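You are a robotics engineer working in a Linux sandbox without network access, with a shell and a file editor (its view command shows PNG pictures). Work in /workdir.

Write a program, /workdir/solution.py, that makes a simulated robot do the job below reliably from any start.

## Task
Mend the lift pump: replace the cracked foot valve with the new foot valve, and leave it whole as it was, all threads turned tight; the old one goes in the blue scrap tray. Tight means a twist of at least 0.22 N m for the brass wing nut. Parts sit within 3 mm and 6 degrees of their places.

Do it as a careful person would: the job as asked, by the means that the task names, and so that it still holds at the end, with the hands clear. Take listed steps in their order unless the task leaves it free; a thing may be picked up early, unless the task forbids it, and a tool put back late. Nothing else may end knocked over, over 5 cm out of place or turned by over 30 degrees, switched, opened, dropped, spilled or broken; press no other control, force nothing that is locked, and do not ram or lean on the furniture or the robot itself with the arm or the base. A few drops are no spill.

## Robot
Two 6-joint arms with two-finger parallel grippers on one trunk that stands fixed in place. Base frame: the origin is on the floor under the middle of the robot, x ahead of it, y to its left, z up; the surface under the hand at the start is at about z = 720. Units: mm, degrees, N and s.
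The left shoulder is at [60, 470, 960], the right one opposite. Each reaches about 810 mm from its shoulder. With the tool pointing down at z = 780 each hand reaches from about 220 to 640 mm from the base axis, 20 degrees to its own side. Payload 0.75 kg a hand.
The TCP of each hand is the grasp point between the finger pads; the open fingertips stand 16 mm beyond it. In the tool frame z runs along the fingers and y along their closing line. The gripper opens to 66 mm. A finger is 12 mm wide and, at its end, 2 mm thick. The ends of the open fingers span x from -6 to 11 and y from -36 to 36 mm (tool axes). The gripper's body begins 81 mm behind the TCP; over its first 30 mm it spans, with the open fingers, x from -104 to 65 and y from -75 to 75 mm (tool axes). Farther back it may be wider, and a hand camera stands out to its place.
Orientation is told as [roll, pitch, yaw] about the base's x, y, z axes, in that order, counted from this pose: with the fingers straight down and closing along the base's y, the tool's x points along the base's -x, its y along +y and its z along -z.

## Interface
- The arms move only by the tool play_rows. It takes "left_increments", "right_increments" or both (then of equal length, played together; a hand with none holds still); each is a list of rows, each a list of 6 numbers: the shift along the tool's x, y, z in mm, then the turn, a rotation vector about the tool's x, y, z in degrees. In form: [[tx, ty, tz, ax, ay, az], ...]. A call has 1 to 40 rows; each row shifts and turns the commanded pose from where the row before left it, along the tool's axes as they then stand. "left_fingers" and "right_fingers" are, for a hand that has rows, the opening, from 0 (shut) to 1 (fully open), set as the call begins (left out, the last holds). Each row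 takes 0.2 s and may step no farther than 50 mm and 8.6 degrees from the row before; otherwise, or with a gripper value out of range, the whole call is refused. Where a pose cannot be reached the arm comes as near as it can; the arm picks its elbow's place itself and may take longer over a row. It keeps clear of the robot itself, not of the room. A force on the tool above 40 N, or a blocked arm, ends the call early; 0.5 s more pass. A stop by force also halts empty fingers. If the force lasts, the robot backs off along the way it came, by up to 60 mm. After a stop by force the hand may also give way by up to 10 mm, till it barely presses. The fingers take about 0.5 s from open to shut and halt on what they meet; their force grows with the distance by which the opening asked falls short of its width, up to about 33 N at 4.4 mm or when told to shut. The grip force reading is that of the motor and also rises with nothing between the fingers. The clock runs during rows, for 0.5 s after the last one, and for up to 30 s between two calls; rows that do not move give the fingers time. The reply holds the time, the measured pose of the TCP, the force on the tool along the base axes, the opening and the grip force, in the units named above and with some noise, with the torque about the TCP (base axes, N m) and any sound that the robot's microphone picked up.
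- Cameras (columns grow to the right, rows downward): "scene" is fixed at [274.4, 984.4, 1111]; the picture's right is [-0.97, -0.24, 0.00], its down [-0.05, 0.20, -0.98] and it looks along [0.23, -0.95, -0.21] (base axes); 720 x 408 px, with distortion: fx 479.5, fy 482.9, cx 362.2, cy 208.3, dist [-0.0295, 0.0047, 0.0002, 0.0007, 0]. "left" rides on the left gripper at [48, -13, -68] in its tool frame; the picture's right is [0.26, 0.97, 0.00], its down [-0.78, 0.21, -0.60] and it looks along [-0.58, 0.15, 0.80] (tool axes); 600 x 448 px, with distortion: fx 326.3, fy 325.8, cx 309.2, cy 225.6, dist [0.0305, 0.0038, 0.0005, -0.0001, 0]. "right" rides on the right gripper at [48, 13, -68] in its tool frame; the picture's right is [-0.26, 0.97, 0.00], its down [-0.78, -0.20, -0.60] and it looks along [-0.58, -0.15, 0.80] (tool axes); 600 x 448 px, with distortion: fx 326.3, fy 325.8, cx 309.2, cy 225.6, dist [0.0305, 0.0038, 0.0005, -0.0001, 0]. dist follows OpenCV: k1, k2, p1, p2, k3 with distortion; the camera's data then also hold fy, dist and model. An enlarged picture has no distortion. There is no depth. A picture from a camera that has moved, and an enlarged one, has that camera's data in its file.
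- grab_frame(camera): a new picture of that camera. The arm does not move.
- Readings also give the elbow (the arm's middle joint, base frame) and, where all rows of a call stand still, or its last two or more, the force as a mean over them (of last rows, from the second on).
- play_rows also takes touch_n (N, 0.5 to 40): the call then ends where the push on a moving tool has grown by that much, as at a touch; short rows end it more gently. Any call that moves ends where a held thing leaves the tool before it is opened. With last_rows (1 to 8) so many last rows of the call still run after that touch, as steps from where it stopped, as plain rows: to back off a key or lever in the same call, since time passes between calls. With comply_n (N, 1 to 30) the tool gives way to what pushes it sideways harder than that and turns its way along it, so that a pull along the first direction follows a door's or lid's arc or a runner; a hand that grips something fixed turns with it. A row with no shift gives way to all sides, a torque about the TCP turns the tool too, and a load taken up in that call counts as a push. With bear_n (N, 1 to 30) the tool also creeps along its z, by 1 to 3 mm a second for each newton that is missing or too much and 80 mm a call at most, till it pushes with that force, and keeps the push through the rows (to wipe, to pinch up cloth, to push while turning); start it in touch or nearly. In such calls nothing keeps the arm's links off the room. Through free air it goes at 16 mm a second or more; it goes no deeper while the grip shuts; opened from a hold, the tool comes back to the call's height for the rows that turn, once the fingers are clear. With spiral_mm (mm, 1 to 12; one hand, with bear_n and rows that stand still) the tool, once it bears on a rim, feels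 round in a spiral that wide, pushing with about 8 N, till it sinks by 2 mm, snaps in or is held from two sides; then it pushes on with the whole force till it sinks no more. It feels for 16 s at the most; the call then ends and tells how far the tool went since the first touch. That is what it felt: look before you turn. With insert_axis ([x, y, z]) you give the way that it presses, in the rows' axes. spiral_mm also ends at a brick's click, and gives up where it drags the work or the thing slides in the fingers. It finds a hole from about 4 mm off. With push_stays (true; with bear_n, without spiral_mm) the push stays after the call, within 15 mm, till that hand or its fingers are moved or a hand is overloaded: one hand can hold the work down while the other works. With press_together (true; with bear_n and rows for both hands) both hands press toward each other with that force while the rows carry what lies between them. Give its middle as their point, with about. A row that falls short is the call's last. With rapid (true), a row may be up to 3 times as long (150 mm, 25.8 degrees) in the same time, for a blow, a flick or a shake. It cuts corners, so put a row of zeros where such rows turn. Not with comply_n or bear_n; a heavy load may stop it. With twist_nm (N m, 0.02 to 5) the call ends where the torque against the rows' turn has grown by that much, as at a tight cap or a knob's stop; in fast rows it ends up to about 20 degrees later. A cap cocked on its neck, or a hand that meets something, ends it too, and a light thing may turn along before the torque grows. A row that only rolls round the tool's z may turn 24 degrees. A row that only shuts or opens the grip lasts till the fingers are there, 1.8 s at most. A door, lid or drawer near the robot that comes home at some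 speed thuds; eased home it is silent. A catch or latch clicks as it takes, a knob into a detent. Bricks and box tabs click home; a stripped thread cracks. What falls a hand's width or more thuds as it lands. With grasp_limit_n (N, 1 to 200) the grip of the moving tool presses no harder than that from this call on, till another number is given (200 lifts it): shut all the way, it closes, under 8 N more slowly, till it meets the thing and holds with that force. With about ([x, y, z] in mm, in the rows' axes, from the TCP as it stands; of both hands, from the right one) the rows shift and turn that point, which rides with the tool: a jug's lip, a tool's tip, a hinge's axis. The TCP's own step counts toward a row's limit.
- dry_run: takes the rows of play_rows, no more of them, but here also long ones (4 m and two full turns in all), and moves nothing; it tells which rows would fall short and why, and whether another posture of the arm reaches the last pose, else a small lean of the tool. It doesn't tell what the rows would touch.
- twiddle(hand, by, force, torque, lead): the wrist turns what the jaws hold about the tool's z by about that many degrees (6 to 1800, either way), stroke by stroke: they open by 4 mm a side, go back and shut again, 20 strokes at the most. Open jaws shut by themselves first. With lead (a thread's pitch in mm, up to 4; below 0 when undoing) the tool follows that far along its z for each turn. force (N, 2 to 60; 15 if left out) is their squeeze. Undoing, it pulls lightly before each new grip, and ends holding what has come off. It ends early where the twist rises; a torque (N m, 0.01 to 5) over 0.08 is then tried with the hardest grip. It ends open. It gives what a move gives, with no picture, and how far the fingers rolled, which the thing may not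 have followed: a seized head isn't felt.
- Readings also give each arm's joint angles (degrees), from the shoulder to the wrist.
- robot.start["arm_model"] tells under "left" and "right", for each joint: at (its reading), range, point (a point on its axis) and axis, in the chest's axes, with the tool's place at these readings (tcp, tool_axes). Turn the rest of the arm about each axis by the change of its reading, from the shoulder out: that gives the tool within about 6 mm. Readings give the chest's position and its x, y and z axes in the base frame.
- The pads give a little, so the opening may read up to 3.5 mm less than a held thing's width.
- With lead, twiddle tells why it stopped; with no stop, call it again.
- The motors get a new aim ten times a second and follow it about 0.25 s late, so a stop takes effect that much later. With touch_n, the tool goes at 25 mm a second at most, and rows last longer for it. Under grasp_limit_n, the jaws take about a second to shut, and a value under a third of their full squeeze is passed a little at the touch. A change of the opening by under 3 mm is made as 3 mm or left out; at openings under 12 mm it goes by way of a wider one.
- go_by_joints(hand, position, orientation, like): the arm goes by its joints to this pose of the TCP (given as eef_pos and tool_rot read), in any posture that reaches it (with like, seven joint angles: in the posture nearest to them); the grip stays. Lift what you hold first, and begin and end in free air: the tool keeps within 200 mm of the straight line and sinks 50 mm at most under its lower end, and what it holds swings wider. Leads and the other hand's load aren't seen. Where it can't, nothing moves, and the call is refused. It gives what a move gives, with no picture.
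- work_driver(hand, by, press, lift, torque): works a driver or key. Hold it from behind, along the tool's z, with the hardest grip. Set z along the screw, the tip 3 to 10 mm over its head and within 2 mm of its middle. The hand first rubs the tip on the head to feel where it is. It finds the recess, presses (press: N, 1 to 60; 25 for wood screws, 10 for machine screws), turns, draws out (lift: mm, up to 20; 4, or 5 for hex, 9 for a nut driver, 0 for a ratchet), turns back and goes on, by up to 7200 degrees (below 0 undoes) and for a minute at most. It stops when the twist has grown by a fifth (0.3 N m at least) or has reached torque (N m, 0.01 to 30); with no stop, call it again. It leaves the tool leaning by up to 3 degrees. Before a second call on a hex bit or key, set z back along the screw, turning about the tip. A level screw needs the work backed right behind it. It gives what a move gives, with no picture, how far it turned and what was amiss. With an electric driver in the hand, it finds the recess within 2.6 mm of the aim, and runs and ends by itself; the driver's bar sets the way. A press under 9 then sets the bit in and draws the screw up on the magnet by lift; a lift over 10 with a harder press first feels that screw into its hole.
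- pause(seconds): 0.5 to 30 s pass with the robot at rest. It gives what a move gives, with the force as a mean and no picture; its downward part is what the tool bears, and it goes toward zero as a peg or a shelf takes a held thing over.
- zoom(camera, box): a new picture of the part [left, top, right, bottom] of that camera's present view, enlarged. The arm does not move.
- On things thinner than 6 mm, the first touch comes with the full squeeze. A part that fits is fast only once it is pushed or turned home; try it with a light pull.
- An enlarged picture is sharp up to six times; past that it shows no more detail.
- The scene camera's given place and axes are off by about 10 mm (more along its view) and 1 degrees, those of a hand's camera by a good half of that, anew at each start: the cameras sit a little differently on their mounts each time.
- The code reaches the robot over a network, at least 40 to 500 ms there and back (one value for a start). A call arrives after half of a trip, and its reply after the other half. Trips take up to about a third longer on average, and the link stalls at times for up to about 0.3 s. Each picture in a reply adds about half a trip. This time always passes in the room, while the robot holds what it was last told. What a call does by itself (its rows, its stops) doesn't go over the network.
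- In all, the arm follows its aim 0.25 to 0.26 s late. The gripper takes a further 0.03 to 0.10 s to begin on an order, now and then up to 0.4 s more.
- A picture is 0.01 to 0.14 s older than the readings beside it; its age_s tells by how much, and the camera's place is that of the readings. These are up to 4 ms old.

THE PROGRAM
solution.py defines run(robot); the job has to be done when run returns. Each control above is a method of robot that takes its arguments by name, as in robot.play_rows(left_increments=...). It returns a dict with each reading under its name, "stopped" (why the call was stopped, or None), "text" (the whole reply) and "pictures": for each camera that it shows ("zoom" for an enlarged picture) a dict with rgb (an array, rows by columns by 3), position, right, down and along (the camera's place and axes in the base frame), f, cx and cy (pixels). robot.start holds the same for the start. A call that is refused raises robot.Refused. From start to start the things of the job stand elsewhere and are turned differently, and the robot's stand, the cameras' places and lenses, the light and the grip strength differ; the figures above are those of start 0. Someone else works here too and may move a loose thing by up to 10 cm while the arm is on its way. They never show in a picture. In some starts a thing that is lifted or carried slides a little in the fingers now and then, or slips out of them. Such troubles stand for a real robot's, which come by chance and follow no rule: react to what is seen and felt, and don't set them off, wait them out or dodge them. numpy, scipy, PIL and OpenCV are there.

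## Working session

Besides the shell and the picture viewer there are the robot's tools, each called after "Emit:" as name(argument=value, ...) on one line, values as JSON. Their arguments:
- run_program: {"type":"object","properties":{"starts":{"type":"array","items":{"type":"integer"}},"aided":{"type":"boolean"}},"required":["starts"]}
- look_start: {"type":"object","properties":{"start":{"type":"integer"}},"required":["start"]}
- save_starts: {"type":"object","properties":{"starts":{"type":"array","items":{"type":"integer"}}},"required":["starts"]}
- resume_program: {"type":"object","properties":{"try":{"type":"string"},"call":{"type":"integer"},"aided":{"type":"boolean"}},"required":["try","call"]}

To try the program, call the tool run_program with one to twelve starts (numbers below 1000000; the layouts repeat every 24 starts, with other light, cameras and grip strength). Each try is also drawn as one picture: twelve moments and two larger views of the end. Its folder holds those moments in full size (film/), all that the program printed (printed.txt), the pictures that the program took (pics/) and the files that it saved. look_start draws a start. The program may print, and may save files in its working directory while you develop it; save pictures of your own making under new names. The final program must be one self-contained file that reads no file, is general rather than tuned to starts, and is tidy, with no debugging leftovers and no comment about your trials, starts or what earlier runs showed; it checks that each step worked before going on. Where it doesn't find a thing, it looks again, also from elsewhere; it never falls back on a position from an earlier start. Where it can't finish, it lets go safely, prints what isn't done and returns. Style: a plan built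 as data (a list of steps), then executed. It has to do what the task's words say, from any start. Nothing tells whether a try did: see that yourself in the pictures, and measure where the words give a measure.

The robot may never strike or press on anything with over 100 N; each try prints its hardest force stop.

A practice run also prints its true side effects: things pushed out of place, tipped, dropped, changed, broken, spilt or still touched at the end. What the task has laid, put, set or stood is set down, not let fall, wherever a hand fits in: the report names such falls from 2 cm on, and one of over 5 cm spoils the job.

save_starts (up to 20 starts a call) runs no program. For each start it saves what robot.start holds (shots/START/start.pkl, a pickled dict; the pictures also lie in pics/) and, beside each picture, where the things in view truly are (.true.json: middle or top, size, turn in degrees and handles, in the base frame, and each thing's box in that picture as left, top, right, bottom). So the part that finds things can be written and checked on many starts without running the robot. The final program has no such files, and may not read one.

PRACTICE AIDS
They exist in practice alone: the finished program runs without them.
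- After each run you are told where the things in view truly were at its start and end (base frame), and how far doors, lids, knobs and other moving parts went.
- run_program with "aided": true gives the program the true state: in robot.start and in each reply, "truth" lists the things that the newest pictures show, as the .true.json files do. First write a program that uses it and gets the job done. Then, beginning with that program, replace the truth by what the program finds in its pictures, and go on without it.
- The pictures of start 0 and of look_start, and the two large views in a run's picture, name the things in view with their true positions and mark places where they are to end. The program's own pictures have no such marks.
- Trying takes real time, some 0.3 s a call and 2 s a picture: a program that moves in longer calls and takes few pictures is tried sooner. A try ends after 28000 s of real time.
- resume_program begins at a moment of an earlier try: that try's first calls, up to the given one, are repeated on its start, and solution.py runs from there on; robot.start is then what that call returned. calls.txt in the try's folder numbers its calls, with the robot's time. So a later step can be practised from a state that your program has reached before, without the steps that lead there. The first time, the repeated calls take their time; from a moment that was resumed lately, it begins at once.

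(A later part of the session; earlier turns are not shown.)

```bash
cd /workdir && cat src/f_bench.py src/b_model.py; cat dev.py hooks.py | head -220
```

```text
# ---------------------------------------------------------------- knowing where things are

# How far a part may be from where it is thought to be: along and about x, y and z.
SEATED = np.array([0.7, 0.7, 0.4, 0.3, 0.3, 2.0])
SHIFTED = np.array([1.5, 1.5, 3.0, 1.0, 1.0, 5.0])
ON_ROD = np.array([0.3, 0.3, 0.5, 0.3, 0.3, 12.0])
SLIDING = np.array([0.7, 0.7, 5.0, 0.3, 0.3, 0.0])
ON_TABLE = np.array([10.0, 10.0, 0.0, 0.0, 0.0, 10.0])
FALLEN = np.array([10.0, 10.0, 0.5, 2.5, 2.5, 18.0])
RIDING = np.array([0.4, 0.4, 0.3, 0.3, 0.3, 3.0])
HANGING = np.array([0.7, 0.7, 3.0, 1.5, 0.5, 2.0])
IN_HAND = np.array([2.0, 0.8, 2.0, 1.0, 2.5, 4.0])  # in the tool's axes, at the fingertips
HAND = "hand"

# The hand keeps out from behind the pump, where the leaflet leans, and off the robot's own stand.
BEHIND_PUMP = np.array([(0.55 * z, y, z) for z in range(0, 340, 14) for y in range(-350, 351, 14)])
OWN_STAND = np.array([(x, y, z) for y in range(-640, 641, 16)
                      for x, z in ((185, 790), (185, 815), (185, 840), (160, 840), (140, 840), (140, 880), (140, 920))])


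class Bench:
    """Where each part is thought to be: in the world, in the hand, or riding on another part."""

    def __init__(self, arm):
        self.arm, self.carriers = arm, {}
        self.places = {name: seat for name, seat in SEATS.items() if name != "new valve"}

    def where(self, name, places=None, tool=None):
        T, carrier = (places or self.places)[name], self.carriers.get(name)
        if carrier == HAND:
            return (self.arm.tool if tool is None else tool) @ T
        return T if carrier is None else self.where(carrier, places, tool) @ T

    def put(self, name, T, carrier=None):
        """Notes that a part has this pose in the world and from now on moves with the carrier."""
        frame = self.arm.tool if carrier == HAND else self.where(carrier) if carrier else np.eye(4)
        self.places[name], self.carriers[name] = inv(frame) @ T, carrier

    def riders(self, carrier):
        direct = [name for name, its in self.carriers.items() if its == carrier]
        return direct + [name for rider in direct for name in self.riders(rider)]

    def with_head(self, name, spread):
        """What is loose when a part is: the head has some play on the barrel that carries it."""
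        return {name: spread, **({"head": RIDING} if self.carriers.get("head") == name else {})}

    def fit(self, shot, loose, guess, error, eye=None):
        """Fits the camera and the loose parts, each free by its six spreads, to a picture."""
        view, q = shot
        calibration = self.arm.calibration
        camera, root, mount = calibration.camera(q), calibration.root, calibration.mount()
        known = {**self.places, **guess}
        traced = list(dict.fromkeys([*loose, *(rider for name in loose for rider in self.riders(name)), "base"]))
        names = traced + [name for name in known if name not in traced]
        spreads = np.array([FALLEN if spread is ON_TABLE and not stands(known[name]) else spread
                            for name, spread in loose.items()]).reshape(-1, 6)
        pivots = [TIP if loose[name] is IN_HAND else known[name][:3, 3] for name in loose]
        fingers = finger_bodies(mount, self.arm.opening)

        def places(x):
            moves = np.zeros(spreads.shape)
            moves[spreads > 0] = x[6:] * spreads[spreads > 0]
            return {**known, **{name: pose(pivot + move[:3], move[3:]) @ shifted(known[name], -pivot)
                                for name, move, pivot in zip(loose, moves, pivots)}}

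        def bodies(x):
            there, moved = camera @ nudge(root @ x[:6]), places(x)
            tool, from_world = there @ inv(mount), inv(there)
            return [(SHAPES[name], from_world @ self.where(name, moved, tool)) for name in names] + fingers

        x = np.zeros(6 + np.count_nonzero(spreads))
        if eye is not None:
            x[:6] = np.linalg.solve(root, six(inv(camera) @ eye))
        reaches = narrowing(view, norm(apply(bodies(x)[0][1], BOUNDS[names[0]].middle)), error)
        fit = Fit(view, bodies, len(traced), x, reaches)
        fit.names, fit.places, fit.guess = traced, places(fit.x), guess
        fit.own = {name: [traced.index(part) for part in (name, *self.riders(name))] for name in traced}
        return fit

    def look(self, loose, error=4.0, guesses=({},), shot=None, eye=None):
        """Takes in what a picture shows of the loose parts. Gives the names of those that it shows.

        Of several guesses at the first part the best is taken; the first wins if it is good or nearly as good.
        """
        shot = shot or self.arm.picture()
        calibration, fits = self.arm.calibration, []
        calibration.expect(shot[1])
        for guess in guesses:
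            seats = {name: SEATS[name] for name in loose if loose[name] is SEATED}
            fits.append(self.fit(shot, loose, {**seats, **guess}, error, eye))
            own = fits[0].own[fits[0].names[0]]
            if fits[0].share(own) > 0.8:
                break
        fit = max(fits, key=lambda f: f.merit(own) + 3 * (f is fits[0]))
        seen = [name for name in loose if fit.shows(fit.own[name], 0.36 if loose[name] is SEATED else 0.45)
                and not fit.lacks(fit.own[name][:1])]
        if len(seen) < len(loose):
            guess = {name: T for name, T in fit.guess.items() if name in seen}
            fit = self.fit(shot, {name: loose[name] for name in seen}, guess, error, eye)
        if not fit.shows():
            return []
        mount = calibration.mount()
        calibration.learn(fit.x[:6], fit.cov[:6, :6])
        for name in seen:
            in_hand = self.carriers.get(name) == HAND
            self.places[name] = (calibration.mount() @ inv(mount) if in_hand else np.eye(4)) @ fit.places[name]
        return seen + ["base"] * fit.shows(fit.own["base"])

    def over_tray(self, point):
        return "tray" in self.places and np.all(np.abs(apply(inv(self.where("tray")), point)[:2]) < TRAY)

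    def unexplained(self, name, shot):
        """Which pixels show neither the fingers nor a known thing that could be taken for this part."""
        (view, q), calibration = shot, self.arm.calibration
        from_world = inv(calibration.camera(q))
        bodies = [(SHAPES[other], from_world @ self.where(other)) for other in self.places
                  if other != name and other not in self.riders(name)]
        grid = np.stack(np.meshgrid(*(np.arange(1.5, n, 4) for n in view.size)), -1)
        paint = cast(bodies + finger_bodies(calibration.mount(), self.arm.opening), view.rays(grid.reshape(-1, 2)))[1]
        grounds = [NONE, WOOD, PAPER, BLUE, *{GREEN} - {hull.paint for hull in SHAPES[name]}]
        free = np.isin(paint, grounds).reshape(grid.shape[:2]).astype(np.float32)
        return cv2.resize(cv2.erode(free, np.ones((3, 3))), view.rgb.shape[1::-1])

    def shelves(self, name):
        """What a loose part can come to rest on, over the table: the middle and the half size of each top."""
        plate = (upright(0, 0, PLATE_TOP), PLATE)
        if kind_of(name) in ("nut", "knob"):
            return [plate, (raised(self.where("head"), HEAD_TOP), HEAD)]
        return [(SEATS[name], np.full(2, 15)), plate] if name in SEATS else []

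    def hints(self, name, shot, middle, reach):
        """Where on the table, in the tray or on the pump, within reach of the middle, a part's colours show."""
        camera, marks, places = self.arm.calibration.camera(shot[1]), MARKS.get(name) or MARKS[kind_of(name)], []
        for x, y in spots(shot[0], camera, marks, middle, reach, 3, self.unexplained(name, shot)):
            low = np.array([x, y, 0.0])
            if (np.abs(low[:2]) - PLATE).max() > 0:
                places.append(low + (0, 0, TRAY_FLOOR * (name != "tray" and self.over_tray(low))))
            for shelf, half in self.shelves(name):
                high = low + (camera[:3, 3] - low) * shelf[2, 3] / camera[2, 3]
                in_foot = half is PLATE and norm(high[:2]) < FOOT
                if (np.abs(apply(inv(shelf), high)[:2]) - half).max() < 5 and not in_foot:
                    places.append(high)
        return places

    def spot(self, name, shot, places, guesses=()):
        """Tries a loose part in these poses, and in all that it may have at each of the places."""
        error, loose = 4 + BOUNDS[name].radius / 4, self.with_head(name, ON_TABLE)
        return any(name in self.look(loose, error, [{name: T} for T in (*guesses, *rests(name, place))], shot)
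                   for place in places)

    def obstacles(self, but=()):
        """Points on all that stands about, but for these parts and what the hand carries."""
        skipped = {*but, *self.riders(HAND), *(rider for name in but for rider in self.riders(name))}
        farthest = max(self.where(name)[0, 3] for name in self.places if name not in self.riders(HAND))
        return np.vstack([BEHIND_PUMP + (max(80, farthest + 35), 0, 0), apply(self.arm.calibration.stand(), OWN_STAND),
                          *(apply(self.where(name), SKINS[name]) for name in self.places if name not in skipped)])

    def room(self, tool, opening, points, cargo=()):
        """How near the hand at a pose, and the cargo in it, comes to the points."""
        local = apply(inv(tool), points[norm(points - tool[:3, 3]) < 280])
        beside = np.c_[local[:, 0], np.abs(local[:, 1]) - opening / 2, local[:, 2]]
        body = HANDS[self.arm.hand]
        lowest = min(apply(tool, hull.points)[:, 2].min() for hull in body)
        return min(lowest, *(hull.distance(local) for hull in body), *(hull.distance(beside) for hull in FINGERS[1]),
                   *(BOUNDS[name].distance(apply(inv(self.where(name, tool=np.eye(4))), local)) for name in cargo))

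    def is_narrow(self, tool, opening):
        return self.room(tool, opening, self.obstacles(), self.riders(HAND)) < 11

    def travel(self, goal, opening=None):
        """Goes up as little as needed, across, and down to the goal."""
        arm, points, cargo = self.arm, self.obstacles(), self.riders(HAND)
        start, widest = arm.tool, max(arm.opening, opening or 0)
        for height in max(start[2, 3], goal[2, 3]) + np.arange(0, 330, 15):
            up, over = raised(start, height - start[2, 3]), raised(goal, height - goal[2, 3])
            if all(self.room(T, widest, points, cargo) > 12 for T in arm.line(up, over, 100)):
                break
        else:
            raise Trouble("the hand finds no free way")
        if height > start[2, 3] and self.is_narrow(start, arm.opening):
            arm.move(up, speed=70)
            up = arm.tool
        if height > goal[2, 3] and self.is_narrow(goal, opening or arm.opening):
            arm.move(up, over, opening=opening)
            arm.settle(arm.within_reach(over), 1.0)
            arm.move(goal, speed=60)
        else:
            arm.move(up, over, goal, opening=opening)


# ---------------------------------------------------------------- the pump's parts
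# The world frame is the pump's: origin on the table under its axis, the spout toward -x, the tie rods on y.
# A part's own origin is the middle of its underside.

TABLE_Z = 720.0
ROD_Y, ROD_TOP, PLUNGER_STROKE = 52.0, 162.0, 59.0
PITCH, THREAD_TOP = 1.25, 159.4
PLATE, PLATE_TOP, FOOT = np.array([65.0, 100.0]), 20.0, 38.0
HEAD, HEAD_TOP = np.array([29.0, 65.0]), 12.0
TRAY, TRAY_FLOOR = np.array([47.0, 62.0]), 4.0
SIDES = (1, -1)


def base_shape():
    """The wooden plate with its label, the foot with its inlet pipe, and the tie rods on their lugs."""
    plate = [(sx * (PLATE[0] - chamfer), sy * (PLATE[1] - chamfer), z) for sx in SIDES for sy in SIDES
             for chamfer, z in ((0, 0), (0, PLATE_TOP - 1.5), (1.5, PLATE_TOP))]
    lugs = [np.vstack([ring(9, z, (0, side * ROD_Y), 24) for z in (20, 32)]
                      + [(x, side * 28, z) for x in (-22, 22) for z in (20, 32)]) for side in SIDES]
    return [Hull(plate, WOOD), box((-63.3, -41), (-50.3, 10), (19, 20.1), PAPER),
            drum(FOOT, 20, 48.5, GREEN), drum(29.5, 36, 48.5, NONE), pipe((35, 0, 30), (85, 0, 30), 7, BRASS, traced=False),
            *[Hull(lug, GREEN, traced=False) for lug in lugs],
            *[turned([(3.9, 32), (3.9, ROD_TOP - 0.3), (3.6, ROD_TOP)], STEEL, (0, side * ROD_Y), 24) for side in SIDES]]


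def valve_shape(disc, boss):
    return [drum(27, 0, 4, disc), turned([(11, 4), (11, 21.5), (9.5, 23)], boss, n=32)]


def barrel_shape():
    elbow = pose((-52.1, 0, 61.3))
    spout = [apply(elbow @ pose(turn=(0, -bend - 90, 0)), ring(7.85, on, (10.3, 0), 24))
             for bend, on in ((0, -26.1), (0, 0), (30, 0), (60, 0), (60, 14))]
    return [drum(28, 0, 100, GREEN), drum(23, 0, 100, NONE), pipe((-26, 0, 71.6), (-32.5, 0, 71.6), 9.2, GREEN),
            *[Hull(np.vstack(pair), GREEN) for pair in zip(spout, spout[1:])]]


def head_shape():
    web = [(-8, -ROD_Y), (8, -ROD_Y), (28.2, 0), (8, ROD_Y), (-8, ROD_Y), (-28.2, 0)]
    return [drum(28.8, 0, 12, GREEN), *[drum(12.9, 0, 12, GREEN, (0, side * ROD_Y), 32) for side in SIDES],
            prism(web, 0.6, 11.4, GREEN), drum(12.9, 12, 24, BRASS, n=32), drum(5.7, 0, 24, NONE, n=24),
            *[drum(4.5, 0, 12, NONE, (0, side * ROD_Y), 24) for side in SIDES]]


def nut_shape():
    wing = [(8, 2), (8, 12), (12.4, 25), (19.6, 25), (22, 17.8), (18.1, 10), (12, 2)]
    return [drum(9.45, 0, 12.9, BRASS, n=32), drum(4.2, 0, 12.9, NONE, n=24),
            *[Hull([(x, side * y, z) for x in (-2.2, 2.2) for y, z in wing], BRASS) for side in SIDES]]


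def tray_shape():
    return [Hull(np.vstack([rounded(*TRAY, 11, 0), *(rounded(*TRAY + 3, 14, z) for z in (4, 28))]), BLUE),
            Hull(np.vstack([rounded(*TRAY, 11, z) for z in (TRAY_FLOOR, 28)]), NONE)]


SHAPES = {
    "base": base_shape(),
    "old valve": valve_shape(DARK, GREEN),
    "new valve": valve_shape(LEATHER, BRASS),
    "barrel": barrel_shape(),
    "plunger": [drum(22.5, 0, 22, LEATHER), turned([(5, 22), (5, 129.5), (3.5, 131)], STEEL, n=24)],
    "head": head_shape(),
    "left nut": nut_shape(),
    "right nut": nut_shape(),
    "knob": [drum(11.9, 0, 16, RED), turned([(11.9, 16), (17.9, 19.5), (17.9, 31.2), (10.6, 37)], RED)],
    "tray": tray_shape(),
}
SKINS = {name: skin(hulls) for name, hulls in SHAPES.items()}
BOUNDS = {name: box(*zip(points.min(0), points.max(0))) for name, points in SKINS.items()}
SEATS = {"base": np.eye(4), "old valve": upright(0, 0, 36), "new valve": upright(0, 0, 36), "barrel": upright(0, 0, 40),
         "plunger": upright(0, 0, 59), "head": upright(0, 0, 140), "left nut": upright(0, ROD_Y, 152),
         "right nut": upright(0, -ROD_Y, 152), "knob": upright(0, 0, 174)}

# The fingertips stand 16 mm beyond the TCP, and their middle lies a little toward the camera.
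TIP = np.array([3.5, 0.0, 16.0])
FULL_OPENING = 66.0


def finger_shape(side):
    def section(up):
        return [(x, side * y, 16 - up) for x in (-1.44 - 0.37 * up, 8.46 + 0.2 * up)
                for y in (-0.2 + 0.1 * up, 1.6 + 0.43 * up)]
    knuckle = [(14 + 15 * np.cos(a), side * y, -47 + 15 * np.sin(a))
               for a in np.arange(12) * np.pi / 6 for y in (8, 25)]
    return [Hull(section(0) + section(48), DARK),
            Hull(knuckle + section(48) + [(-30, side * 8, -55), (-30, side * 28, -55)], DARK, traced=False),
            box((-16, 21), (side * 8, side * 28), (-75, -58), traced=False)]


FINGERS = {side: finger_shape(side) for side in SIDES}


def hand_shape(camera_side):
    """The hand behind its fingers: rail, motor, wrist, a bracket with its housing, and the camera on its stalk."""
    return [box((-19, 20), (-76, 76), (-98, -73)), box((-36, 18), (-19, 19), (-130, -86)), box((-40, 22), (-32, 32), (-200, -126)),
            Hull([(x, y, z) for x, z in ((-36, -86), (-72, -113), (-72, -135), (-36, -135)) for y in (-17, 17)], DARK),
            Hull([(x, y, z) for x, z in ((-68, -113), (-106, -94), (-122, -118), (-80, -138)) for y in (-25, 25)], DARK),
            box((20, 66), (3 * camera_side, 23 * camera_side), (-97, -74))]


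HANDS = {"left": hand_shape(-1), "right": hand_shape(1)}


def finger_bodies(mount, opening):
    return [(FINGERS[s], inv(mount) @ pose((0, s * opening / 2, 0))) for s in SIDES]
# development helpers: logging proxy, overlays
import pickle, os, sys, time
OUT=open('log.txt','w') if os.getcwd()!='/workdir' else sys.stdout
def log(*a):
    print(*[np.round(x,2) if isinstance(x,(np.ndarray,float,np.floating)) else x for x in a],file=OUT,flush=True)
np.set_printoptions(suppress=True,linewidth=200,precision=2)
class Proxy:
    def __init__(s,robot): s.pump=None; s.r=robot; s.start=robot.start; s.Refused=robot.Refused; s.n=0; s.truth={}; s.calls=[]; s.see(robot.start)
    def see(s,r):
        for t in r.get('truth') or []:
            if 'centre' in t: s.truth.setdefault(t['name'],[]).append(t)
    def __getattr__(s,name):
        def f(**k):
            r=getattr(s.r,name)(**k); s.n+=1; s.truth={} if r.get('truth') else s.truth; s.see(r)

            extra=[l for l in r['text'].split('\n') if not l.startswith(('left_','right_','chest','clock','left joints','right joints','taken'))]
            if extra and name!='zoom': log(f'   [{s.n}] {name}:',' | '.join(extra))
            return r
        return f
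def draw(fit,s=1):
    l=fit.outline; im=cv2.resize(l.view.rgb[...,::-1],None,fx=s,fy=s,interpolation=cv2.INTER_CUBIC)
    for u,ok in zip(l.view.project(l.placed(fit.bodies)),fit.hits):
        cv2.circle(im,tuple(np.round(((u+.5)*s-.5)*16).astype(int)),12,(255,255,0) if ok else (255,0,255),-1,cv2.LINE_AA,4)
    return im
def wire(view,bodies,s=2,im=None):
    if im is None: im=cv2.resize(view.rgb[...,::-1],None,fx=s,fy=s,interpolation=cv2.INTER_CUBIC)
    for hulls,T in bodies:
        o=inv(T)[:3,3]
        for h in hulls:
            a,b=h.points[h.outline(o).T]
            if not len(a) or h.paint==DARK: continue
            P=np.vstack([p+(q-p)*np.linspace(0,1,2+int(np.linalg.norm(q-p)*1.0))[:,None] for p,q in zip(a,b)])
            C=apply(T,P);d=np.linalg.norm(C,axis=1);k=cast(bodies,C/d[:,None])[0]>d-0.7
            for u in view.project(C[k&(C[:,2]>10)]):
                if abs(u).max()<3000: cv2.circle(im,tuple(np.round(((u+.5)*s-.5)*16).astype(int)),8,(255,255,0),-1,cv2.LINE_AA,4)
    return im
def szoom(robot,P,half,name,cam=None):
    c=cam or robot.start['pictures']['scene'];d=np.array(P)-c['position'];z=d@c['along'];u=c['cx']+c['f']*(d@c['right'])/z;v=c['cy']+c['f']*(d@c['down'])/z;h=half*c['f']/z
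    r=robot.zoom(camera='scene',box=[int(max(0,u-h*1.76)),int(max(0,v-h)),int(min(720,u+h*1.76)),int(min(408,v+h))])
    cv2.imwrite(f'z{robot.n:04d}_{name}.png',r['pictures']['zoom']['rgb'][...,::-1]);return r

# ---- dev hooks
import traceback
PUMP=[None]
def truth_now(job,only=None,near=None):
    r=job.arm.robot
    for n,ts in r.truth.items():
        for t in ts:
            if r.pump is None and n=='pump head': r.pump=upright(*t['centre'][:2],720,t['yaw']+90)
    if r.pump is None: return
    for n,ts in r.truth.items():
        if any(w in n for w in only or ('pump','valve','wing','tray')):
            for t in ts:
                p=apply(inv(r.pump),t['centre'])
                if near is None or len(ts)==1 or norm(p[:2]-near[:2,3])<60: log('        truth',n,p[:2],'z',np.array(t['foot_top_z'])-720,'yaw',wrap(t['yaw']+90-yaw_of(r.pump)),'tilt',t['tilt'])
_play=Arm.play
def play(a,aims,opening=None,**o):
    s=_play(a,aims,opening,**o);T=a.tool;who='<'.join(f.name for f in traceback.extract_stack()[-5:-1][::-1] if f.name not in('follow','play','run','attempt','<module>'))
    log(f'[{a.robot.n}] t={a.reply["clock"]:.0f}',who,'tips',apply(T,(0,0,16)),'yaw',round(yaw_of(T)),'q6',round(a.q[5]),'lean',round(lean_of(T),1),'lag',a.aim-a.q,'F',np.round(a.reading('ft_force')).astype(int),'Tz',a.reading('wrist_torque')[2],'w',a.opening,*([s] if s else []))
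    return s
Arm.play=play
_fit=Bench.fit
def fit_(b,*a,**k):
    f=_fit(b,*a,**k);b._fits.append(f);return f
_look=Bench.look
def look(b,loose,error=4.0,guesses=({},),shot=None,eye=None):
    shot=shot or b.arm.picture();cal=b.arm.calibration;x0=cal.camera(shot[1]);b._fits=[]
    who=traceback.extract_stack()[-2].name;b.arm.robot.looks=getattr(b.arm.robot,'__dict__').get('looks',0)+1
    if RECORD and (not any(s is ON_ROD for s in loose.values()) or b.arm.robot.looks%4==0):
        v=shot[0];names={id(globals()[k]):k for k in ('SEATED','SHIFTED','ON_ROD','SLIDING','ON_TABLE','RIDING','HANGING','IN_HAND') if k in globals()}
        pickle.dump(dict(bench=_plain(b),arm=_plain(b.arm),png=cv2.imencode('.png',v.rgb)[1],focal=v.focal,centre=v.centre,q=shot[1],loose={k:names.get(id(s),s) for k,s in loose.items()},error=error,guesses=guesses,eye=eye,who=who,truth=b.arm.robot.truth,pump=b.arm.robot.pump),open(f'look{b.arm.robot.n:04d}_{b.arm.robot.looks}.pkl','wb'))
    t=time.process_time()
    seen=_look(b,loose,error,guesses,shot,eye);fits=b._fits;b._fits=[]
    first=max([f for f in fits if f.names[0]==fits[0].names[0]],key=lambda f:f.merit(f.own[f.names[0]])+3*(f is fits[0]));n=b.arm.robot.n;who='<'.join(f.name for f in traceback.extract_stack()[-6:-1][::-1] if f.name[0]!='<')
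    log(f'[{n}] LOOK',who,seen,'cam',six(inv(x0)@cal.camera(shot[1])),{m:first.count(i) for i,m in enumerate(first.names)},f'{time.process_time()-t:.1f}s')
    for m in list(loose)[:2 if b.riders(HAND) else 1]:
        if m in seen: log('       ',m,np.r_[b.where(m)[:3,3],yaw_of(b.where(m))],'tilt',round(tilt_of(b.where(m))),b.where(m)[:2,2]*57.3,*(['hold',b.places[m][:3,3],b.places[m][:2,2]*57.3] if b.carriers.get(m)==HAND else []))
    if loose: truth_now(b,[kind_of(m) for m in [list(loose)[0],*b.riders(list(loose)[0])]],b.where(list(loose)[0]) if list(loose)[0] in b.places else None)
    tag=f'{n:04d}_{(list(loose) or ["base"])[0].replace(" ","")}'
    cv2.imwrite(f'f{tag}.jpg',draw(first),[1,88])
    return seen
Bench.fit,Bench.look=fit_,look
def _plain(o):
    if isinstance(o,Proxy): return ('@robot',)
    if isinstance(o,Grip): return ('@grip',*o)
    if type(o).__name__ in ('Bench','Arm','Chain','Calibration','Job'): return ('@obj',type(o).__name__,{k:_plain(v) for k,v in o.__dict__.items() if not(k=='arm' and type(o).__name__=='Bench')})
    if isinstance(o,dict): return {k:_plain(v) for k,v in o.items() if k!='pictures'}
    return o
def _live(o,robot):
    if isinstance(o,tuple) and len(o) and isinstance(o[0],str) and o[0]=='@robot': return robot
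    if isinstance(o,tuple) and len(o) and isinstance(o[0],str) and o[0]=='@grip': return Grip(*o[1:])
    if isinstance(o,tuple) and len(o) and isinstance(o[0],str) and o[0]=='@obj':
        x=object.__new__(globals()[o[1]]);x.__dict__.update({k:_live(v,robot) for k,v in o[2].items()});return x
    if isinstance(o,dict): return {k:_live(v,robot) for k,v in o.items()}
    return o
def ckpt(job,name):
    r=job.arm.robot
    pickle.dump((_plain(job),r.n,r.start['pictures']['scene'],r.pump),open(f'ck_{name}.pkl','wb'));log('CKPT',name,'call',r.n)
def restore(robot,path):
    d,n,scene,pump=pickle.load(open(path,'rb'));robot=Proxy(robot);robot.n=n;robot.pump=pump
    robot.start=dict(robot.start);robot.start['pictures']={**(robot.start.get('pictures') or {}),'scene':scene}
    job=_live(d,robot);job.bench.arm=job.arm
    return job
def peek(job,P,half,name):
    return szoom(job.arm.robot,apply(inv(job.arm.calibration.stand()),P),half,name)
def peek_hand(job,half,name,up=80):
    r=job.arm.robot;v=View(r.start['pictures']['scene']);T=job.arm.tool
    if not hasattr(job,'_fix'):
        f=find_pump(v,raised(v.given,-720),[10,10,12,1,1,1],(500,0),550,range(0,360,45));job._fix=inv(f.pump)@f.camera@inv(v.given)
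    P=apply(inv(job._fix),T[:3,3]+[0,0,up]);z=View(szoom(r,P,half,name)['pictures']['zoom']);C=inv(job._fix@z.given)
    pickle.dump(dict(rgb=z.rgb,focal=z.focal,centre=z.centre,C=C,tool=T,opening=job.arm.opening),open(f'hand{r.n:04d}.pkl','wb'))
def dev_run(robot,path=None,first=0,last=99,tries=6,plan=None):
    t0=time.time()
    job=restore(robot,path) if path else Job(start_looking(Proxy(robot)))
    for i,(words,step,*things) in list(enumerate(plan or PLAN))[first:last+1]:
        ckpt(job,i);log('=====',i,words,f'real {time.time()-t0:.0f}')
        for k in range(tries):
            try:
                if k: job.recover(trouble,k%2==0)
                step(job,*things);break
            except Exception as e:
                trouble=e;log('TROUBLE',i,repr(e));log(traceback.format_exc());print('trouble',i,e);ckpt(job,f'fail{i}_{k}')
                try: peek(job,job.arm.tool[:3,3]*[1,1,0]+[0,0,110],170,'trouble')
                except Exception: pass
                if not isinstance(e,Trouble): return job
        else: print('failed',i,words);return job
    ckpt(job,i+1);log(f'real {time.time()-t0:.0f}');print('done');return job
START=int(os.getcwd().split('start')[-1]) if 'start' in os.getcwd() else 0
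RECORD=True
```

```bash
cd /workdir && cat src/a_geom.py src/c_view.py src/d_find.py
```

```text
import re
from typing import NamedTuple

import cv2
import numpy as np
from scipy.spatial import ConvexHull
from scipy.spatial.transform import Rotation as Rot

# ---------------------------------------------------------------- poses (4 x 4; mm and degrees)

DOWN = np.diag([-1.0, 1.0, -1.0, 1.0])


def pose(shift=(0, 0, 0), turn=(0, 0, 0)):
    T = np.eye(4)
    T[:3, :3] = Rot.from_rotvec(turn, degrees=True).as_matrix()
    T[:3, 3] = shift
    return T


def nudge(x):
    return pose(x[:3], x[3:6])


def upright(x, y, z, yaw=0.0):
    return pose((x, y, z), (0, 0, yaw))


def inv(T):
    out = np.eye(4)
    out[:3, :3] = T[:3, :3].T
    out[:3, 3] = -T[:3, :3].T @ T[:3, 3]
    return out


def apply(T, points):
    return np.asarray(points, float) @ T[:3, :3].T + T[:3, 3]


def turn_of(T):
    return Rot.from_matrix(T[:3, :3]).as_rotvec(degrees=True)


def six(T):
    return np.r_[T[:3, 3], turn_of(T)]


def yaw_of(T):
    """Heading of the y axis, counted from the world's y; good for parts and for the tool."""
    return np.degrees(np.arctan2(-T[0, 1], T[1, 1]))


def lean_of(T):
    return np.degrees(np.arccos(min(1.0, abs(T[2, 2]))))


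def leans(T):
    return lean_of(T) > 4


def swing_of(T):
    """The turn that leans the tool from straight down to this pose."""
    axis = np.cross((0, 0, -1), T[:3, 2])
    return axis * lean_of(T) / (norm(axis) + 1e-12)


def tilt_of(T):
    return np.degrees(np.arccos(np.clip(T[2, 2], -1, 1)))


def wrap(angle, period=360.0):
    return (angle + period / 2) % period - period / 2


def shifted(T, shift):
    return pose(shift) @ T


def raised(T, height):
    return shifted(T, (0, 0, height))


def gap(T, goal):
    return np.r_[goal[:3, 3] - T[:3, 3], turn_of(goal @ inv(T))]


def norm(v):
    return np.linalg.norm(v, axis=-1)


def ramp(x, low, high):
    return np.clip((x - low) / (high - low), 0, 1)


# ---------------------------------------------------------------- shapes

NONE, WOOD, GREEN, BRASS, RED, STEEL, LEATHER, BLUE, DARK, PAPER = range(10)
GREYS = (NONE, STEEL, PAPER)


class Hull:
    """A convex lump of one paint. One painted NONE is a hole in the other lumps of its part."""

    def __init__(self, points, paint, traced=True):
        self.points, self.paint, self.traced = np.asarray(points, float), paint, traced
        hull = ConvexHull(self.points)
        planes, face = np.unique(np.round(hull.equations, 5) + 0.0, axis=0, return_inverse=True)
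        self.normals, self.offsets = planes[:, :3], -planes[:, 3]
        self.middle = (self.points.min(0) + self.points.max(0)) / 2
        self.radius = norm(self.points - self.middle).max()
        edges = np.array([(*np.delete(hull.simplices[i], k), face[i], face[j])
                          for i, near in enumerate(hull.neighbors) for k, j in enumerate(near) if j > i])
        bend = np.sum(self.normals[edges[:, 2]] * self.normals[edges[:, 3]], 1)
        self.edges, self.sharp = edges[bend < 0.99999], bend[bend < 0.99999] < 0.8

    def span(self, eye, rays):
        """Distances at which unit rays from the eye enter and leave."""
        enter, leave = np.full(len(rays), np.inf), np.full(len(rays), -np.inf)
        to = self.middle - eye
        near = np.nonzero(to @ to - (rays @ to) ** 2 < self.radius ** 2)[0]
        slope = rays[near] @ self.normals.T
        t = (self.offsets - self.normals @ eye) / np.where(np.abs(slope) < 1e-12, 1e-12, slope)
        enter[near] = np.where(slope < 0, t, 0).max(1, initial=0)
        leave[near] = np.where(slope >= 0, t, 1e9).min(1, initial=1e9)
        return enter, leave

    def distance(self, points):
        """How far, at the least, the nearest of the points lies outside."""
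        near = points[norm(points - self.middle) < self.radius + 40]
        return (near @ self.normals.T - self.offsets).max(1).min(initial=40.0)

    def outline(self, eye):
        """The edges that can show as lines from the eye, as pairs of point numbers."""
        front = (self.normals @ eye > self.offsets)[self.edges[:, 2:]]
        shown = (front[:, 0] != front[:, 1]) | (self.sharp & (front[:, 0] | (self.paint == NONE)))
        return self.edges[shown, :2]


def ring(r, z, at=(0, 0), n=48):
    a = np.arange(n) * 2 * np.pi / n
    r *= 2 / (1 + np.cos(np.pi / n))
    return np.c_[at[0] + r * np.cos(a), at[1] + r * np.sin(a), np.full(n, z)]


def turned(profile, paint, at=(0, 0), n=48, traced=True):
    return Hull(np.vstack([ring(r, z, at, n) for r, z in profile]), paint, traced)


def drum(r, z0, z1, paint, at=(0, 0), n=48, traced=True):
    return turned([(r, z0), (r, z1)], paint, at, n, traced)


def prism(corners, z0, z1, paint, traced=True):
    return Hull([(x, y, z) for x, y in corners for z in (z0, z1)], paint, traced)


def box(xs, ys, zs, paint=DARK, traced=True):
    return prism([(x, y) for x in xs for y in ys], *zs, paint, traced)


def rounded(half_x, half_y, r, z):
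    return np.vstack([ring(r, z, (sx * (half_x - r), sy * (half_y - r)), 16) for sx in (1, -1) for sy in (1, -1)])


def pipe(a, b, r, paint, traced=True):
    R = Rot.align_vectors([np.subtract(b, a)], [[0, 0, 1]])[0].as_matrix()
    return Hull(np.vstack([ring(r, 0, n=24) @ R.T + end for end in (a, b)]), paint, traced)


def skin(hulls):
    """Points a few mm apart along the edges of a shape."""
    points = np.vstack([np.linspace(a, b, 2 + int(norm(a - b) / 4))
                        for h in hulls if h.paint != NONE for a, b in h.points[h.edges[:, :2]]])
    return points[np.unique(np.round(points / 4), axis=0, return_index=True)[1]]


def cast(bodies, rays):
    """Depth, paint and body number of the first hit of each ray; bodies are (hulls, pose in the camera)."""
    depth, paint, who = np.full(len(rays), np.inf), np.zeros(len(rays), int), np.full(len(rays), -1)
    for i, (hulls, T) in enumerate(bodies):
        eye, local = inv(T)[:3, 3], rays @ T[:3, :3]
        holes = [h.span(eye, local) for h in hulls if h.paint == NONE]
        for h in hulls:
            if h.paint == NONE:
                continue
            enter, leave = h.span(eye, local)
            for hole_in, hole_out in holes + holes[-2::-1]:
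                enter = np.where((hole_in <= enter + 0.05) & (enter < hole_out), hole_out, enter)
            hit = (enter < leave - 0.05) & (enter < depth)
            depth[hit], paint[hit], who[hit] = enter[hit], h.paint, i
    return depth, paint, who


# ---------------------------------------------------------------- pictures

def paint_maps(image):
    """How much each pixel looks like each paint, after taking out the colour cast."""
    log, light = np.log(image + 6), image.mean(2)
    rg, gb = log[..., 0] - log[..., 1], log[..., 1] - log[..., 2]
    pale = (light > np.percentile(light, 60)) & (np.abs(rg) < 0.35) & (np.abs(gb) < 0.35)
    if pale.sum() > 200:
        rg, gb = rg - np.median(rg[pale]), gb - np.median(gb[pale])
    light = light / np.percentile(light, 85)
    grey = ramp(np.hypot(rg, gb), 0.3, 0.16)
    maps = np.zeros((10, *light.shape), np.float32)
    maps[GREEN] = ramp(rg, -0.12, -0.35) * ramp(gb, -0.12, 0.02)
    maps[BLUE] = ramp(gb, -0.15, -0.4) * ramp(rg, -0.05, -0.25)
    maps[RED] = ramp(rg - gb, 0.3, 0.6) * ramp(rg, 0.25, 0.6)
    maps[BRASS] = ramp(gb, 0.2, 0.5) * ramp(gb - rg, 0.1, 0.35) * ramp(rg, -0.1, 0.05)
    maps[WOOD] = ramp(rg, 0.12, 0.35) * ramp(rg - gb, 0.6, 0.35) * ramp(rg - gb, -0.3, -0.1)
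    maps[LEATHER] = ramp(rg, 0.12, 0.3) * ramp(gb, 0.12, 0.35)
    maps[DARK] = grey * ramp(light, 0.55, 0.4)
    maps[PAPER] = grey * ramp(light, 0.4, 0.6)
    maps[STEEL] = 0.3 * grey
    maps[NONE] = 0.4 * grey * ramp(light, 0.45, 0.7)
    return maps


class View:
    """A picture without distortion, its paint maps and the camera pose that came with it."""

    def __init__(self, picture):
        self.focal = np.array([picture["f"], picture.get("fy", picture["f"])], float)
        self.centre = np.array([picture["cx"], picture["cy"]], float)
        self.rgb = np.ascontiguousarray(picture["rgb"])
        self.size = np.array(self.rgb.shape[1::-1])
        if picture.get("dist") is not None:
            K = np.vstack([np.c_[np.diag(self.focal), self.centre], [0, 0, 1]])
            grid = cv2.initUndistortRectifyMap(K, np.array(picture["dist"], float), None, K,
                                               self.rgb.shape[1::-1], cv2.CV_32FC1)
            self.rgb = cv2.remap(self.rgb, *grid, cv2.INTER_CUBIC, borderMode=cv2.BORDER_REPLICATE)
        axes = np.array([picture["right"], picture["down"], picture["along"]], float).T
        self.given = pose(picture["position"], Rot.from_matrix(axes).as_rotvec(degrees=True))
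        self.image = cv2.GaussianBlur(self.rgb.astype(np.float32), (0, 0), 0.6)
        self.maps = paint_maps(self.image)

    def project(self, points):
        return points[..., :2] / np.maximum(points[..., 2:], 1) * self.focal + self.centre

    def rays(self, pixels):
        rays = np.c_[(pixels - self.centre) / self.focal, np.ones(len(pixels))]
        return rays / norm(rays)[:, None]

    def inside(self, pixels, margin=5):
        return np.all((pixels > margin) & (pixels < self.size - 1 - margin), -1)


def sample(image, pixels):
    pixels = pixels.astype(np.float32)
    return cv2.remap(image, pixels[..., 0], pixels[..., 1], cv2.INTER_LINEAR, borderMode=cv2.BORDER_REPLICATE)


class Outline:
    """Points along the lines where the first `traced` bodies should show a change of paint."""

    def __init__(self, view, bodies, traced, spacing=4.0):
        found = [np.zeros((0, 7))]
        for i, (hulls, T) in enumerate(bodies[:traced]):
            eye = inv(T)[:3, 3]
            for h in hulls:
                if not h.traced:
                    continue
                a, b = h.points[h.outline(eye).T]
                length = norm(view.project(apply(T, a)) - view.project(apply(T, b))).clip(1e-6, 1500) / spacing
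                run = np.r_[0, np.cumsum(length)]
                at = np.arange(0.5, run[-1])
                k = np.searchsorted(run, at) - 1
                along = (b - a)[k]
                found.append(np.c_[a[k] + along * ((at - run[k]) / length[k])[:, None],
                                   along / norm(along)[:, None], np.full(len(k), i)])
        found = np.vstack(found)
        self.points, self.who = found[:, :3], found[:, 6].astype(int)
        seen = self.placed(bodies)
        pixels = view.project(seen)
        across = (view.project(self.placed(bodies, 0.1 * found[:, 3:6])) - pixels)[:, ::-1] * [1, -1]
        across /= norm(across)[:, None] + 1e-9
        k = np.nonzero((seen[:, 2] > 15) & view.inside(pixels))[0]
        probes = np.vstack([pixels[k] + d * across[k] for d in (0, -0.4, 0.4, -2, 2)])
        depth, paint, _ = (a.reshape(5, -1) for a in cast(bodies, view.rays(probes)))
        far = norm(seen[k])
        clear = ((depth[0] > far - 0.6) & (depth[1:3].min(0) < far + 4)
                 & (paint[1] != paint[2]) & (paint[1] == paint[3]) & (paint[2] == paint[4]))
        k = k[clear]
        self.points, self.who, self.pixels, self.across = self.points[k], self.who[k], pixels[k], across[k]
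        self.before, self.after = paint[1][clear], paint[2][clear]
        self.view, self.targets, self.matched = view, self.pixels, np.zeros(len(k), bool)

    def placed(self, bodies, offset=0.0):
        T = np.array([T for _, T in bodies])[self.who]
        return np.einsum("nij,nj->ni", T[:, :3, :3], self.points + offset) + T[:, :3, 3]

    def match(self, reach):
        """Seeks, across each line, the place where the picture shows the expected change; between greys, any change."""
        t = np.arange(-reach - 3, reach + 3.01, 0.5)
        path = self.pixels[:, None] + t[None, :, None] * self.across[:, None]
        likeness = np.zeros(path.shape[:2], np.float32)
        for paint in set(self.before) | set(self.after):
            sign = (self.before == paint) * 1.0 - (self.after == paint)
            likeness += sign[:, None] * sample(self.view.maps[paint], path)
        n = len(t) - 12
        change = sum(likeness[:, 6 - j:6 - j + n] - likeness[:, 6 + j:6 + j + n] for j in range(2, 7)) / 5
        colour = sample(self.view.image, path)
        step = norm(colour[:, 7:7 + n] - colour[:, 5:5 + n])
        both_grey = np.isin(self.before, GREYS) & np.isin(self.after, GREYS)
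        change[both_grey] = ramp(step[both_grey], 3, 25)
        peak = np.zeros(step.shape, bool)
        peak[:, 1:-1] = (step[:, 1:-1] >= step[:, :-2]) & (step[:, 1:-1] > step[:, 2:])
        merit = peak * change.clip(0, 1) * np.sqrt(step) * np.exp(-0.5 * (t[6:-6] / reach) ** 2)
        i, j = np.arange(len(step)), merit.argmax(1).clip(1, n - 2)
        left, top, right = step[i, j - 1], step[i, j], step[i, j + 1]
        offset = t[6 + j] + 0.25 * np.clip((left - right) / np.minimum(left - 2 * top + right, -1e-3), -1, 1)
        self.targets = self.pixels + offset[:, None] * self.across
        self.matched = peak[i, j] & (change[i, j] > 0.25) & (top > 1.5)

    def misses(self, bodies):
        return np.sum((self.view.project(self.placed(bodies)) - self.targets) * self.across, 1)


class Fit:
    """Moves bodies till their outlines lie on the picture's.

    place(x) gives the bodies for the unknowns x, which are scaled so that each is 0 +- 1 beforehand.
    """

    def __init__(self, view, place, traced, x, reaches):
        self.x, self.cov = np.array(x, float), np.eye(len(x))
        for reach in reaches:
            self.outline = line = Outline(view, place(self.x), traced, 4.0 if reach < 10 else 6.0)
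            if len(line.who) < 8:
                break
            line.match(reach)
            miss = line.misses(place(self.x))
            J = np.array([line.misses(place(self.x + d)) - miss for d in np.eye(len(x)) * 1e-3]).T * 1e3
            move = np.zeros(len(x))
            for scale in reach * np.array([0.6, 0.45, 0.35, 0.25]):
                weight = line.matched / (1 + ((miss + J @ move) / scale) ** 2) / max(1.5, scale) ** 2
                self.cov = np.linalg.inv(J.T @ (J * weight[:, None]) + np.eye(len(x)))
                move = -self.cov @ (J.T @ (weight * miss) + self.x)
            self.x = self.x + move
        self.bodies = place(self.x)
        slack = np.maximum(1.3, 0.35 * view.focal[0] / line.placed(self.bodies)[:, 2])
        self.hits = line.matched & (np.abs(line.misses(self.bodies)) < slack)

    def count(self, bodies=None):
        """How many points of these bodies were looked for, and how many were found."""
        own = np.ones(len(self.hits), bool) if bodies is None else np.isin(self.outline.who, bodies)
        return int(own.sum()), int(self.hits[own].sum())

    def share(self, bodies=None):
        sought, found = self.count(bodies)
        return found / (sought + 5)

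    def merit(self, bodies=None):
        sought, found = self.count(bodies)
        return found - 0.6 * (sought - found)

    def shows(self, bodies=None, share=0.45):
        return self.count(bodies)[1] >= 15 and self.share(bodies) > share

    def lacks(self, bodies):
        return self.count(bodies)[0] >= 25 and self.share(bodies) < 0.3


# ---------------------------------------------------------------- finding things in a picture

def dots(r, z, paint, weight, n=8):
    return [(*point, paint, weight / n) for point in ring(r, z, n=n)]


# Where, about a thing's axis, its paints should (+) and should not (-) show, however it is turned.
MARKS = {
    "pump": [*(d for z in (50, 80, 110, 140) for d in dots(12, z, GREEN, 0.25, 4)), *dots(6, 197, RED, 0.6, 4),
             *dots(56, 20, WOOD, 0.7, 12), *dots(130, 90, GREEN, -0.7), *dots(130, 0, WOOD, -0.4)],
    "barrel": [*dots(20, 112, GREEN, 0.6), *dots(10, 50, GREEN, 0.4), *dots(90, 112, GREEN, -1)],
    "new valve": [*dots(4, 20, BRASS, 0.5), *dots(16, 10, LEATHER, 0.7), *dots(16, 10, WOOD, -0.3),
                  *dots(42, 4, LEATHER, -1, 12), *dots(42, 4, WOOD, 0.7, 12)],
    "old valve": [*dots(4, 20, GREEN, 0.5), *dots(16, 10, DARK, 0.7), *dots(42, 4, DARK, -1, 12)],
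    "nut": [*dots(6, 9, BRASS, 1), *dots(22, 4, LEATHER, -0.6, 12), *dots(22, 4, WOOD, 0.5, 12), *dots(34, 9, BRASS, -1, 12)],
    "knob": [*dots(8, 22, RED, 1), *dots(38, 22, RED, -1, 12)],
    "tray": [*dots(20, 15, BLUE, 0.4), *dots(42, 15, BLUE, 0.6), *dots(100, 15, BLUE, -1, 12)],
}

# How a loose part can rest: the headings worth trying when it stands, and its tilts and spins when it has fallen.
HEADINGS = {"barrel": range(0, 360, 30), "valve": [0], "nut": range(0, 180, 30), "knob": [0], "tray": range(0, 180, 30)}
FALLS = {"knob": [(73, 0), (90, 0), (180, 0)], "valve": [(133, 0), (180, 0)],
         "nut": [(44, 90), (90, 19), (90, -19), (121, 0), (180, 0)]}


def kind_of(name):
    return name.split()[-1]


def middle_of(name, T):
    return apply(T, (0, 0, BOUNDS[name].middle[2]))


def resting(name, T, place):
    """A part's pose, shifted so that its middle is over a place and its lowest point is at that height."""
    return shifted(T, np.subtract(place, (*middle_of(name, T)[:2], apply(T, SKINS[name])[:, 2].min())))


def rests(name, place):
    """Poses that a part may have at a place."""
    kind = kind_of(name)
    turns = [upright(0, 0, 0, heading) @ pose(turn=(0, tilt, 0)) @ upright(0, 0, 0, spin)
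             for tilt, spin in [(0, 0), *FALLS.get(kind, ())]
             for heading in (range(0, 360, 36) if tilt % 180 else HEADINGS[kind])]
    return [resting(name, T, place) for T in turns]


def stands(T):
    return tilt_of(T) < 25


def spots(view, camera, marks, middle, reach, step, shown=1.0):
    """The three places on the table, best first, where the colours of the shown pixels suit the marks."""
    run = np.arange(-reach, reach + 1, step)
    x, y = np.meshgrid(middle[0] + run, middle[1] + run)
    seen = apply(inv(camera), np.stack([x, y, 0 * x], -1))
    score, maps = np.zeros(x.shape, np.float32), view.maps * shown
    for *offset, paint, weight in marks:
        pixels = view.project(seen + np.array(offset) @ camera[:3, :3]).clip(-9, 2000)
        score += weight * sample(maps[paint], pixels) * view.inside(pixels, 0)
    score = cv2.GaussianBlur(score, (0, 0), 1.0)
    peaks = np.argwhere((score >= cv2.dilate(score, np.ones((9, 9)))) & (score > 0.2))
    return [(x[i, j], y[i, j]) for i, j in sorted(peaks, key=lambda p: -score[p[0], p[1]])[:3]]


def narrowing(view, distance, error):
    """How far, round by round, to seek edges that are at first off by about this many mm."""
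    first = float(np.clip(error * view.focal[0] / distance, 4, 40))
    return [*np.geomspace(first, 2.5, 2 + int(np.log(first / 2.5) / 0.4)), 2]


def find_mount(views, nominal):
    """Where the camera sits on the hand, and how surely, from the fingers' outline at several openings."""
    mount, root = nominal, np.diag([5, 5, 9, 0.45, 0.45, 0.45])
    starts = [np.array([x, 0, z, 0, 0, 0]) for x in (0, -1.3, 1.3) for z in (0, -1.2, 1.2)]
    for view, opening in views:
        def place(x):
            return finger_bodies(mount @ nudge(root @ x), opening)

        fit = max((Fit(view, place, 2, x, narrowing(view, 80, 9)) for x in starts), key=lambda f: f.count()[1])
        if fit.share() > 0.6:
            mount, root, starts = mount @ nudge(root @ fit.x), root @ np.linalg.cholesky(fit.cov), starts[:1]
    return (mount, root @ root.T) if len(starts) == 1 else None


WHOLE_PUMP = ["base", "barrel", "head", "knob"]


def find_pump(view, camera, doubt, middle, reach, yaws):
    """The best fit of the whole pump to a picture whose camera is off by about `doubt`, or None."""
    best, spread = None, np.r_[doubt, 15, 15, 15]
    for x0, y0 in spots(view, camera, MARKS["pump"], middle, reach, 6):
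        reaches = narrowing(view, norm(camera[:3, 3] - (x0, y0, 80)), 24)
        for yaw in yaws:
            def pump(x, start=upright(x0, y0, 0, yaw)):
                return start @ upright(*(x * spread)[6:8], 0, x[8] * spread[8])

            def place(x):
                T = inv(camera @ nudge(x[:6] * spread[:6])) @ pump(x)
                return [(SHAPES[name], T @ SEATS[name]) for name in WHOLE_PUMP]

            fit = Fit(view, place, len(WHOLE_PUMP), np.zeros(9), reaches)
            fit.pump, fit.camera = pump(fit.x), camera @ nudge(fit.x[:6] * spread[:6])
            if fit.count()[1] > 50 and (best is None or fit.share() > best.share()):
                best = fit
        if best and best.share() > 0.6:
            break
    return best if best and best.share() > 0.45 else None
```

```bash
cd /workdir && ls runs/035_start40 | grep -v -E '^(look|f[0-9]|ck_|z[0-9])'; cat sm.sh; for d in runs/035_start* runs/034_start* runs/033_start*; do echo -n "$d: "; grep "truth pump barrel" $d/log.txt | tail -1; done
```

```text
calls.txt
film
film.png
log.txt
pics
printed.txt
solution.py
#!/bin/bash
# summary of a run
for d in $(ls -d runs/$1_* | sort -V); do echo "== $d $(grep ===== $d/log.txt | tail -1) $(grep -c . $d/calls.txt) calls"; grep "TROUBLE\|heard\|left the tool;\|went since" $d/log.txt | grep -v "heard: pop$\|heard: snap$\|^\[" | cut -c1-150; done
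runs/035_start40:         truth pump barrel [-23.   0.] z [ 40. 140.] yaw -1.0 tilt 0
runs/035_start41:         truth pump barrel [-23.   0.] z [ 40. 140.] yaw 0.0 tilt 0
runs/035_start42:         truth pump barrel [-24.   0.] z [ 40. 140.] yaw 0.0 tilt 0
runs/035_start43:         truth pump barrel [-23.   1.] z [ 40. 140.] yaw -1.0 tilt 0
runs/035_start44:         truth pump barrel [-23.  -1.] z [ 40. 140.] yaw -1.0 tilt 0
runs/035_start45:         truth pump barrel [-23.   0.] z [ 40. 140.] yaw -1.0 tilt 0
runs/035_start46:         truth pump barrel [-22.   1.] z [ 40. 140.] yaw 0.0 tilt 0
runs/035_start47:         truth pump barrel [-23.   1.] z [ 40. 140.] yaw 0.0 tilt 0
runs/035_start48:         truth pump barrel [-22.   1.] z [ 40. 140.] yaw 1.0 tilt 0
runs/035_start49:         truth pump barrel [-24.   1.] z [ 40. 140.] yaw -1.0 tilt 0
runs/035_start50:         truth pump barrel [-178.  238.] z [  0. 100.] yaw 35.0 tilt 0
runs/035_start51:         truth pump barrel [-24.   1.] z [ 40. 140.] yaw 0.0 tilt 0
runs/034_start24:         truth pump barrel [-22.   1.] z [ 40. 140.] yaw 0.0 tilt 0
runs/033_start16: runs/033_start20: runs/033_start21: runs/033_start22: runs/033_start23:         truth pump barrel [-21. 282.] z [  0. 100.] yaw 38.0 tilt 0
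runs/033_start24:         truth pump barrel [-22.   0.] z [ 40. 140.] yaw 0.0 tilt 0
runs/033_start31:         truth pump barrel [-22.63  -1.41] z [ 40. 140.] yaw 2.0 tilt 0
runs/033_start5: runs/033_start55:         truth pump barrel [-21.92  -0.71] z [ 40. 140.] yaw 0.0 tilt 0
runs/033_start7:         truth pump barrel [-21.92  -0.71] z [ 40. 140.] yaw 0.0 tilt 0
runs/033_start79:         truth pump barrel [-173.24 -204.35] z [  0. 100.] yaw 5.0 tilt 0
```

```bash
cd /workdir && cat ed.py build.sh scen.py st.sh ln.sh; df -h /workdir | tail -1; du -sh runs
```

```text
def sub(path, old, new):
    s=open(path).read()
    assert s.count(old)==1, (path, old, s.count(old))
    open(path,'w').write(s.replace(old,new))
def between(path, a, b, new):
    s=open(path).read()
    assert s.count(a)==1, (path,a,s.count(a))
    i=s.index(a); j=s.index(b,i) if b else len(s)
    open(path,'w').write(s[:i]+new+s[j:])
#!/bin/bash
# usage: build.sh 'python code of run()'
cd /workdir; cat src/[a-h]_*.py dev.py hooks.py > solution.py; echo "$1" >> solution.py; python -m py_compile solution.py
def dropper(name,x,y,h,lean=0):
    done=[]
    def step(job):
        if not done:
            job.pick_up(name)
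            T=job.easiest(name,[T for T in [upright(x,y,h,yaw)@pose(turn=(0,lean,0)) for yaw in range(0,360,20)] if job.arm.can_take(job.tool_for(name,T))])
            job.bench.travel(job.tool_for(name,T));done.append(1)
            job.arm.play([job.arm.aim]*6,66);raise Slip('dev drop')
        job.park(name);log('STOOD',name);truth_now(job,[kind_of(name)])
    return (f'drop {name} {x} {y} {h} {lean}',step)
def drops(name,n,seed):
    r=np.random.default_rng(seed);out=[]
    for k in range(n):
        x,y=[(-110,r.uniform(-120,120)),(r.uniform(-60,0),r.choice([-1,1])*r.uniform(75,130)),(-150,r.uniform(-100,100))][k%3]
        out.append(dropper(name,round(x),round(y),round(r.uniform(60,170)) if k%3!=1 else 190,round(r.uniform(-30,30)) if k%3!=1 else 0))
    return out
def low_drops(name,n,seed):
    r=np.random.default_rng(seed)
    return [dropper(name,round(r.uniform(-170,-120)),round(r.uniform(-100,100)),round(r.uniform(18,45)),round(r.choice([-1,1])*r.uniform(35,48))) for k in range(n)]
def rod_drops(name,n,seed):
    r=np.random.default_rng(seed);S=SEATS[name][:3,3];top={'nut':168,'knob':196,'valve':55}[kind_of(name)]
    return [dropper(name,round(S[0]+r.normal(0,2+3*(k%2))),round(S[1]+r.normal(0,2+4*(k%2))-8*(k%2)*np.sign(S[1])),round(top+r.uniform(0,28))) for k in range(n)]
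#!/bin/bash
# usage: st.sh rundir step [first-trouble-only] : log of one step
n=$(grep -n "===== $2 " runs/$1/log.txt | head -1| cut -d: -f1); m=$(grep -n "${3:-===== $(($2+1)) }" runs/$1/log.txt | head -1| cut -d: -f1)
./ln.sh $1 $n,${m:-99999}
#!/bin/bash
# usage: ln.sh rundir a,b : compact log by line numbers
sed -n $2p runs/$1/log.txt | grep -v "^  File\|^    [a-z~_]\|^Traceback\|^$\|CKPT\|^<run\|^ *[~^]*$" | sed -E "s/ +/ /g; s/\[ /[/g; s/ \]/]/g; s/cam \[[^]]*\]//; s/'//g; s/<dev_run//; s/sight<locate<is_still_there<//" | ( [ -n "$LAG" ] && cat || sed -E 's/lag \[[^]]*\]//' ) | grep -v "the hardest at [0-9]* N$" | cut -c1-${W:-160}
/dev/vda        252G  6.7G   75G   9% /
5.1G	runs
```

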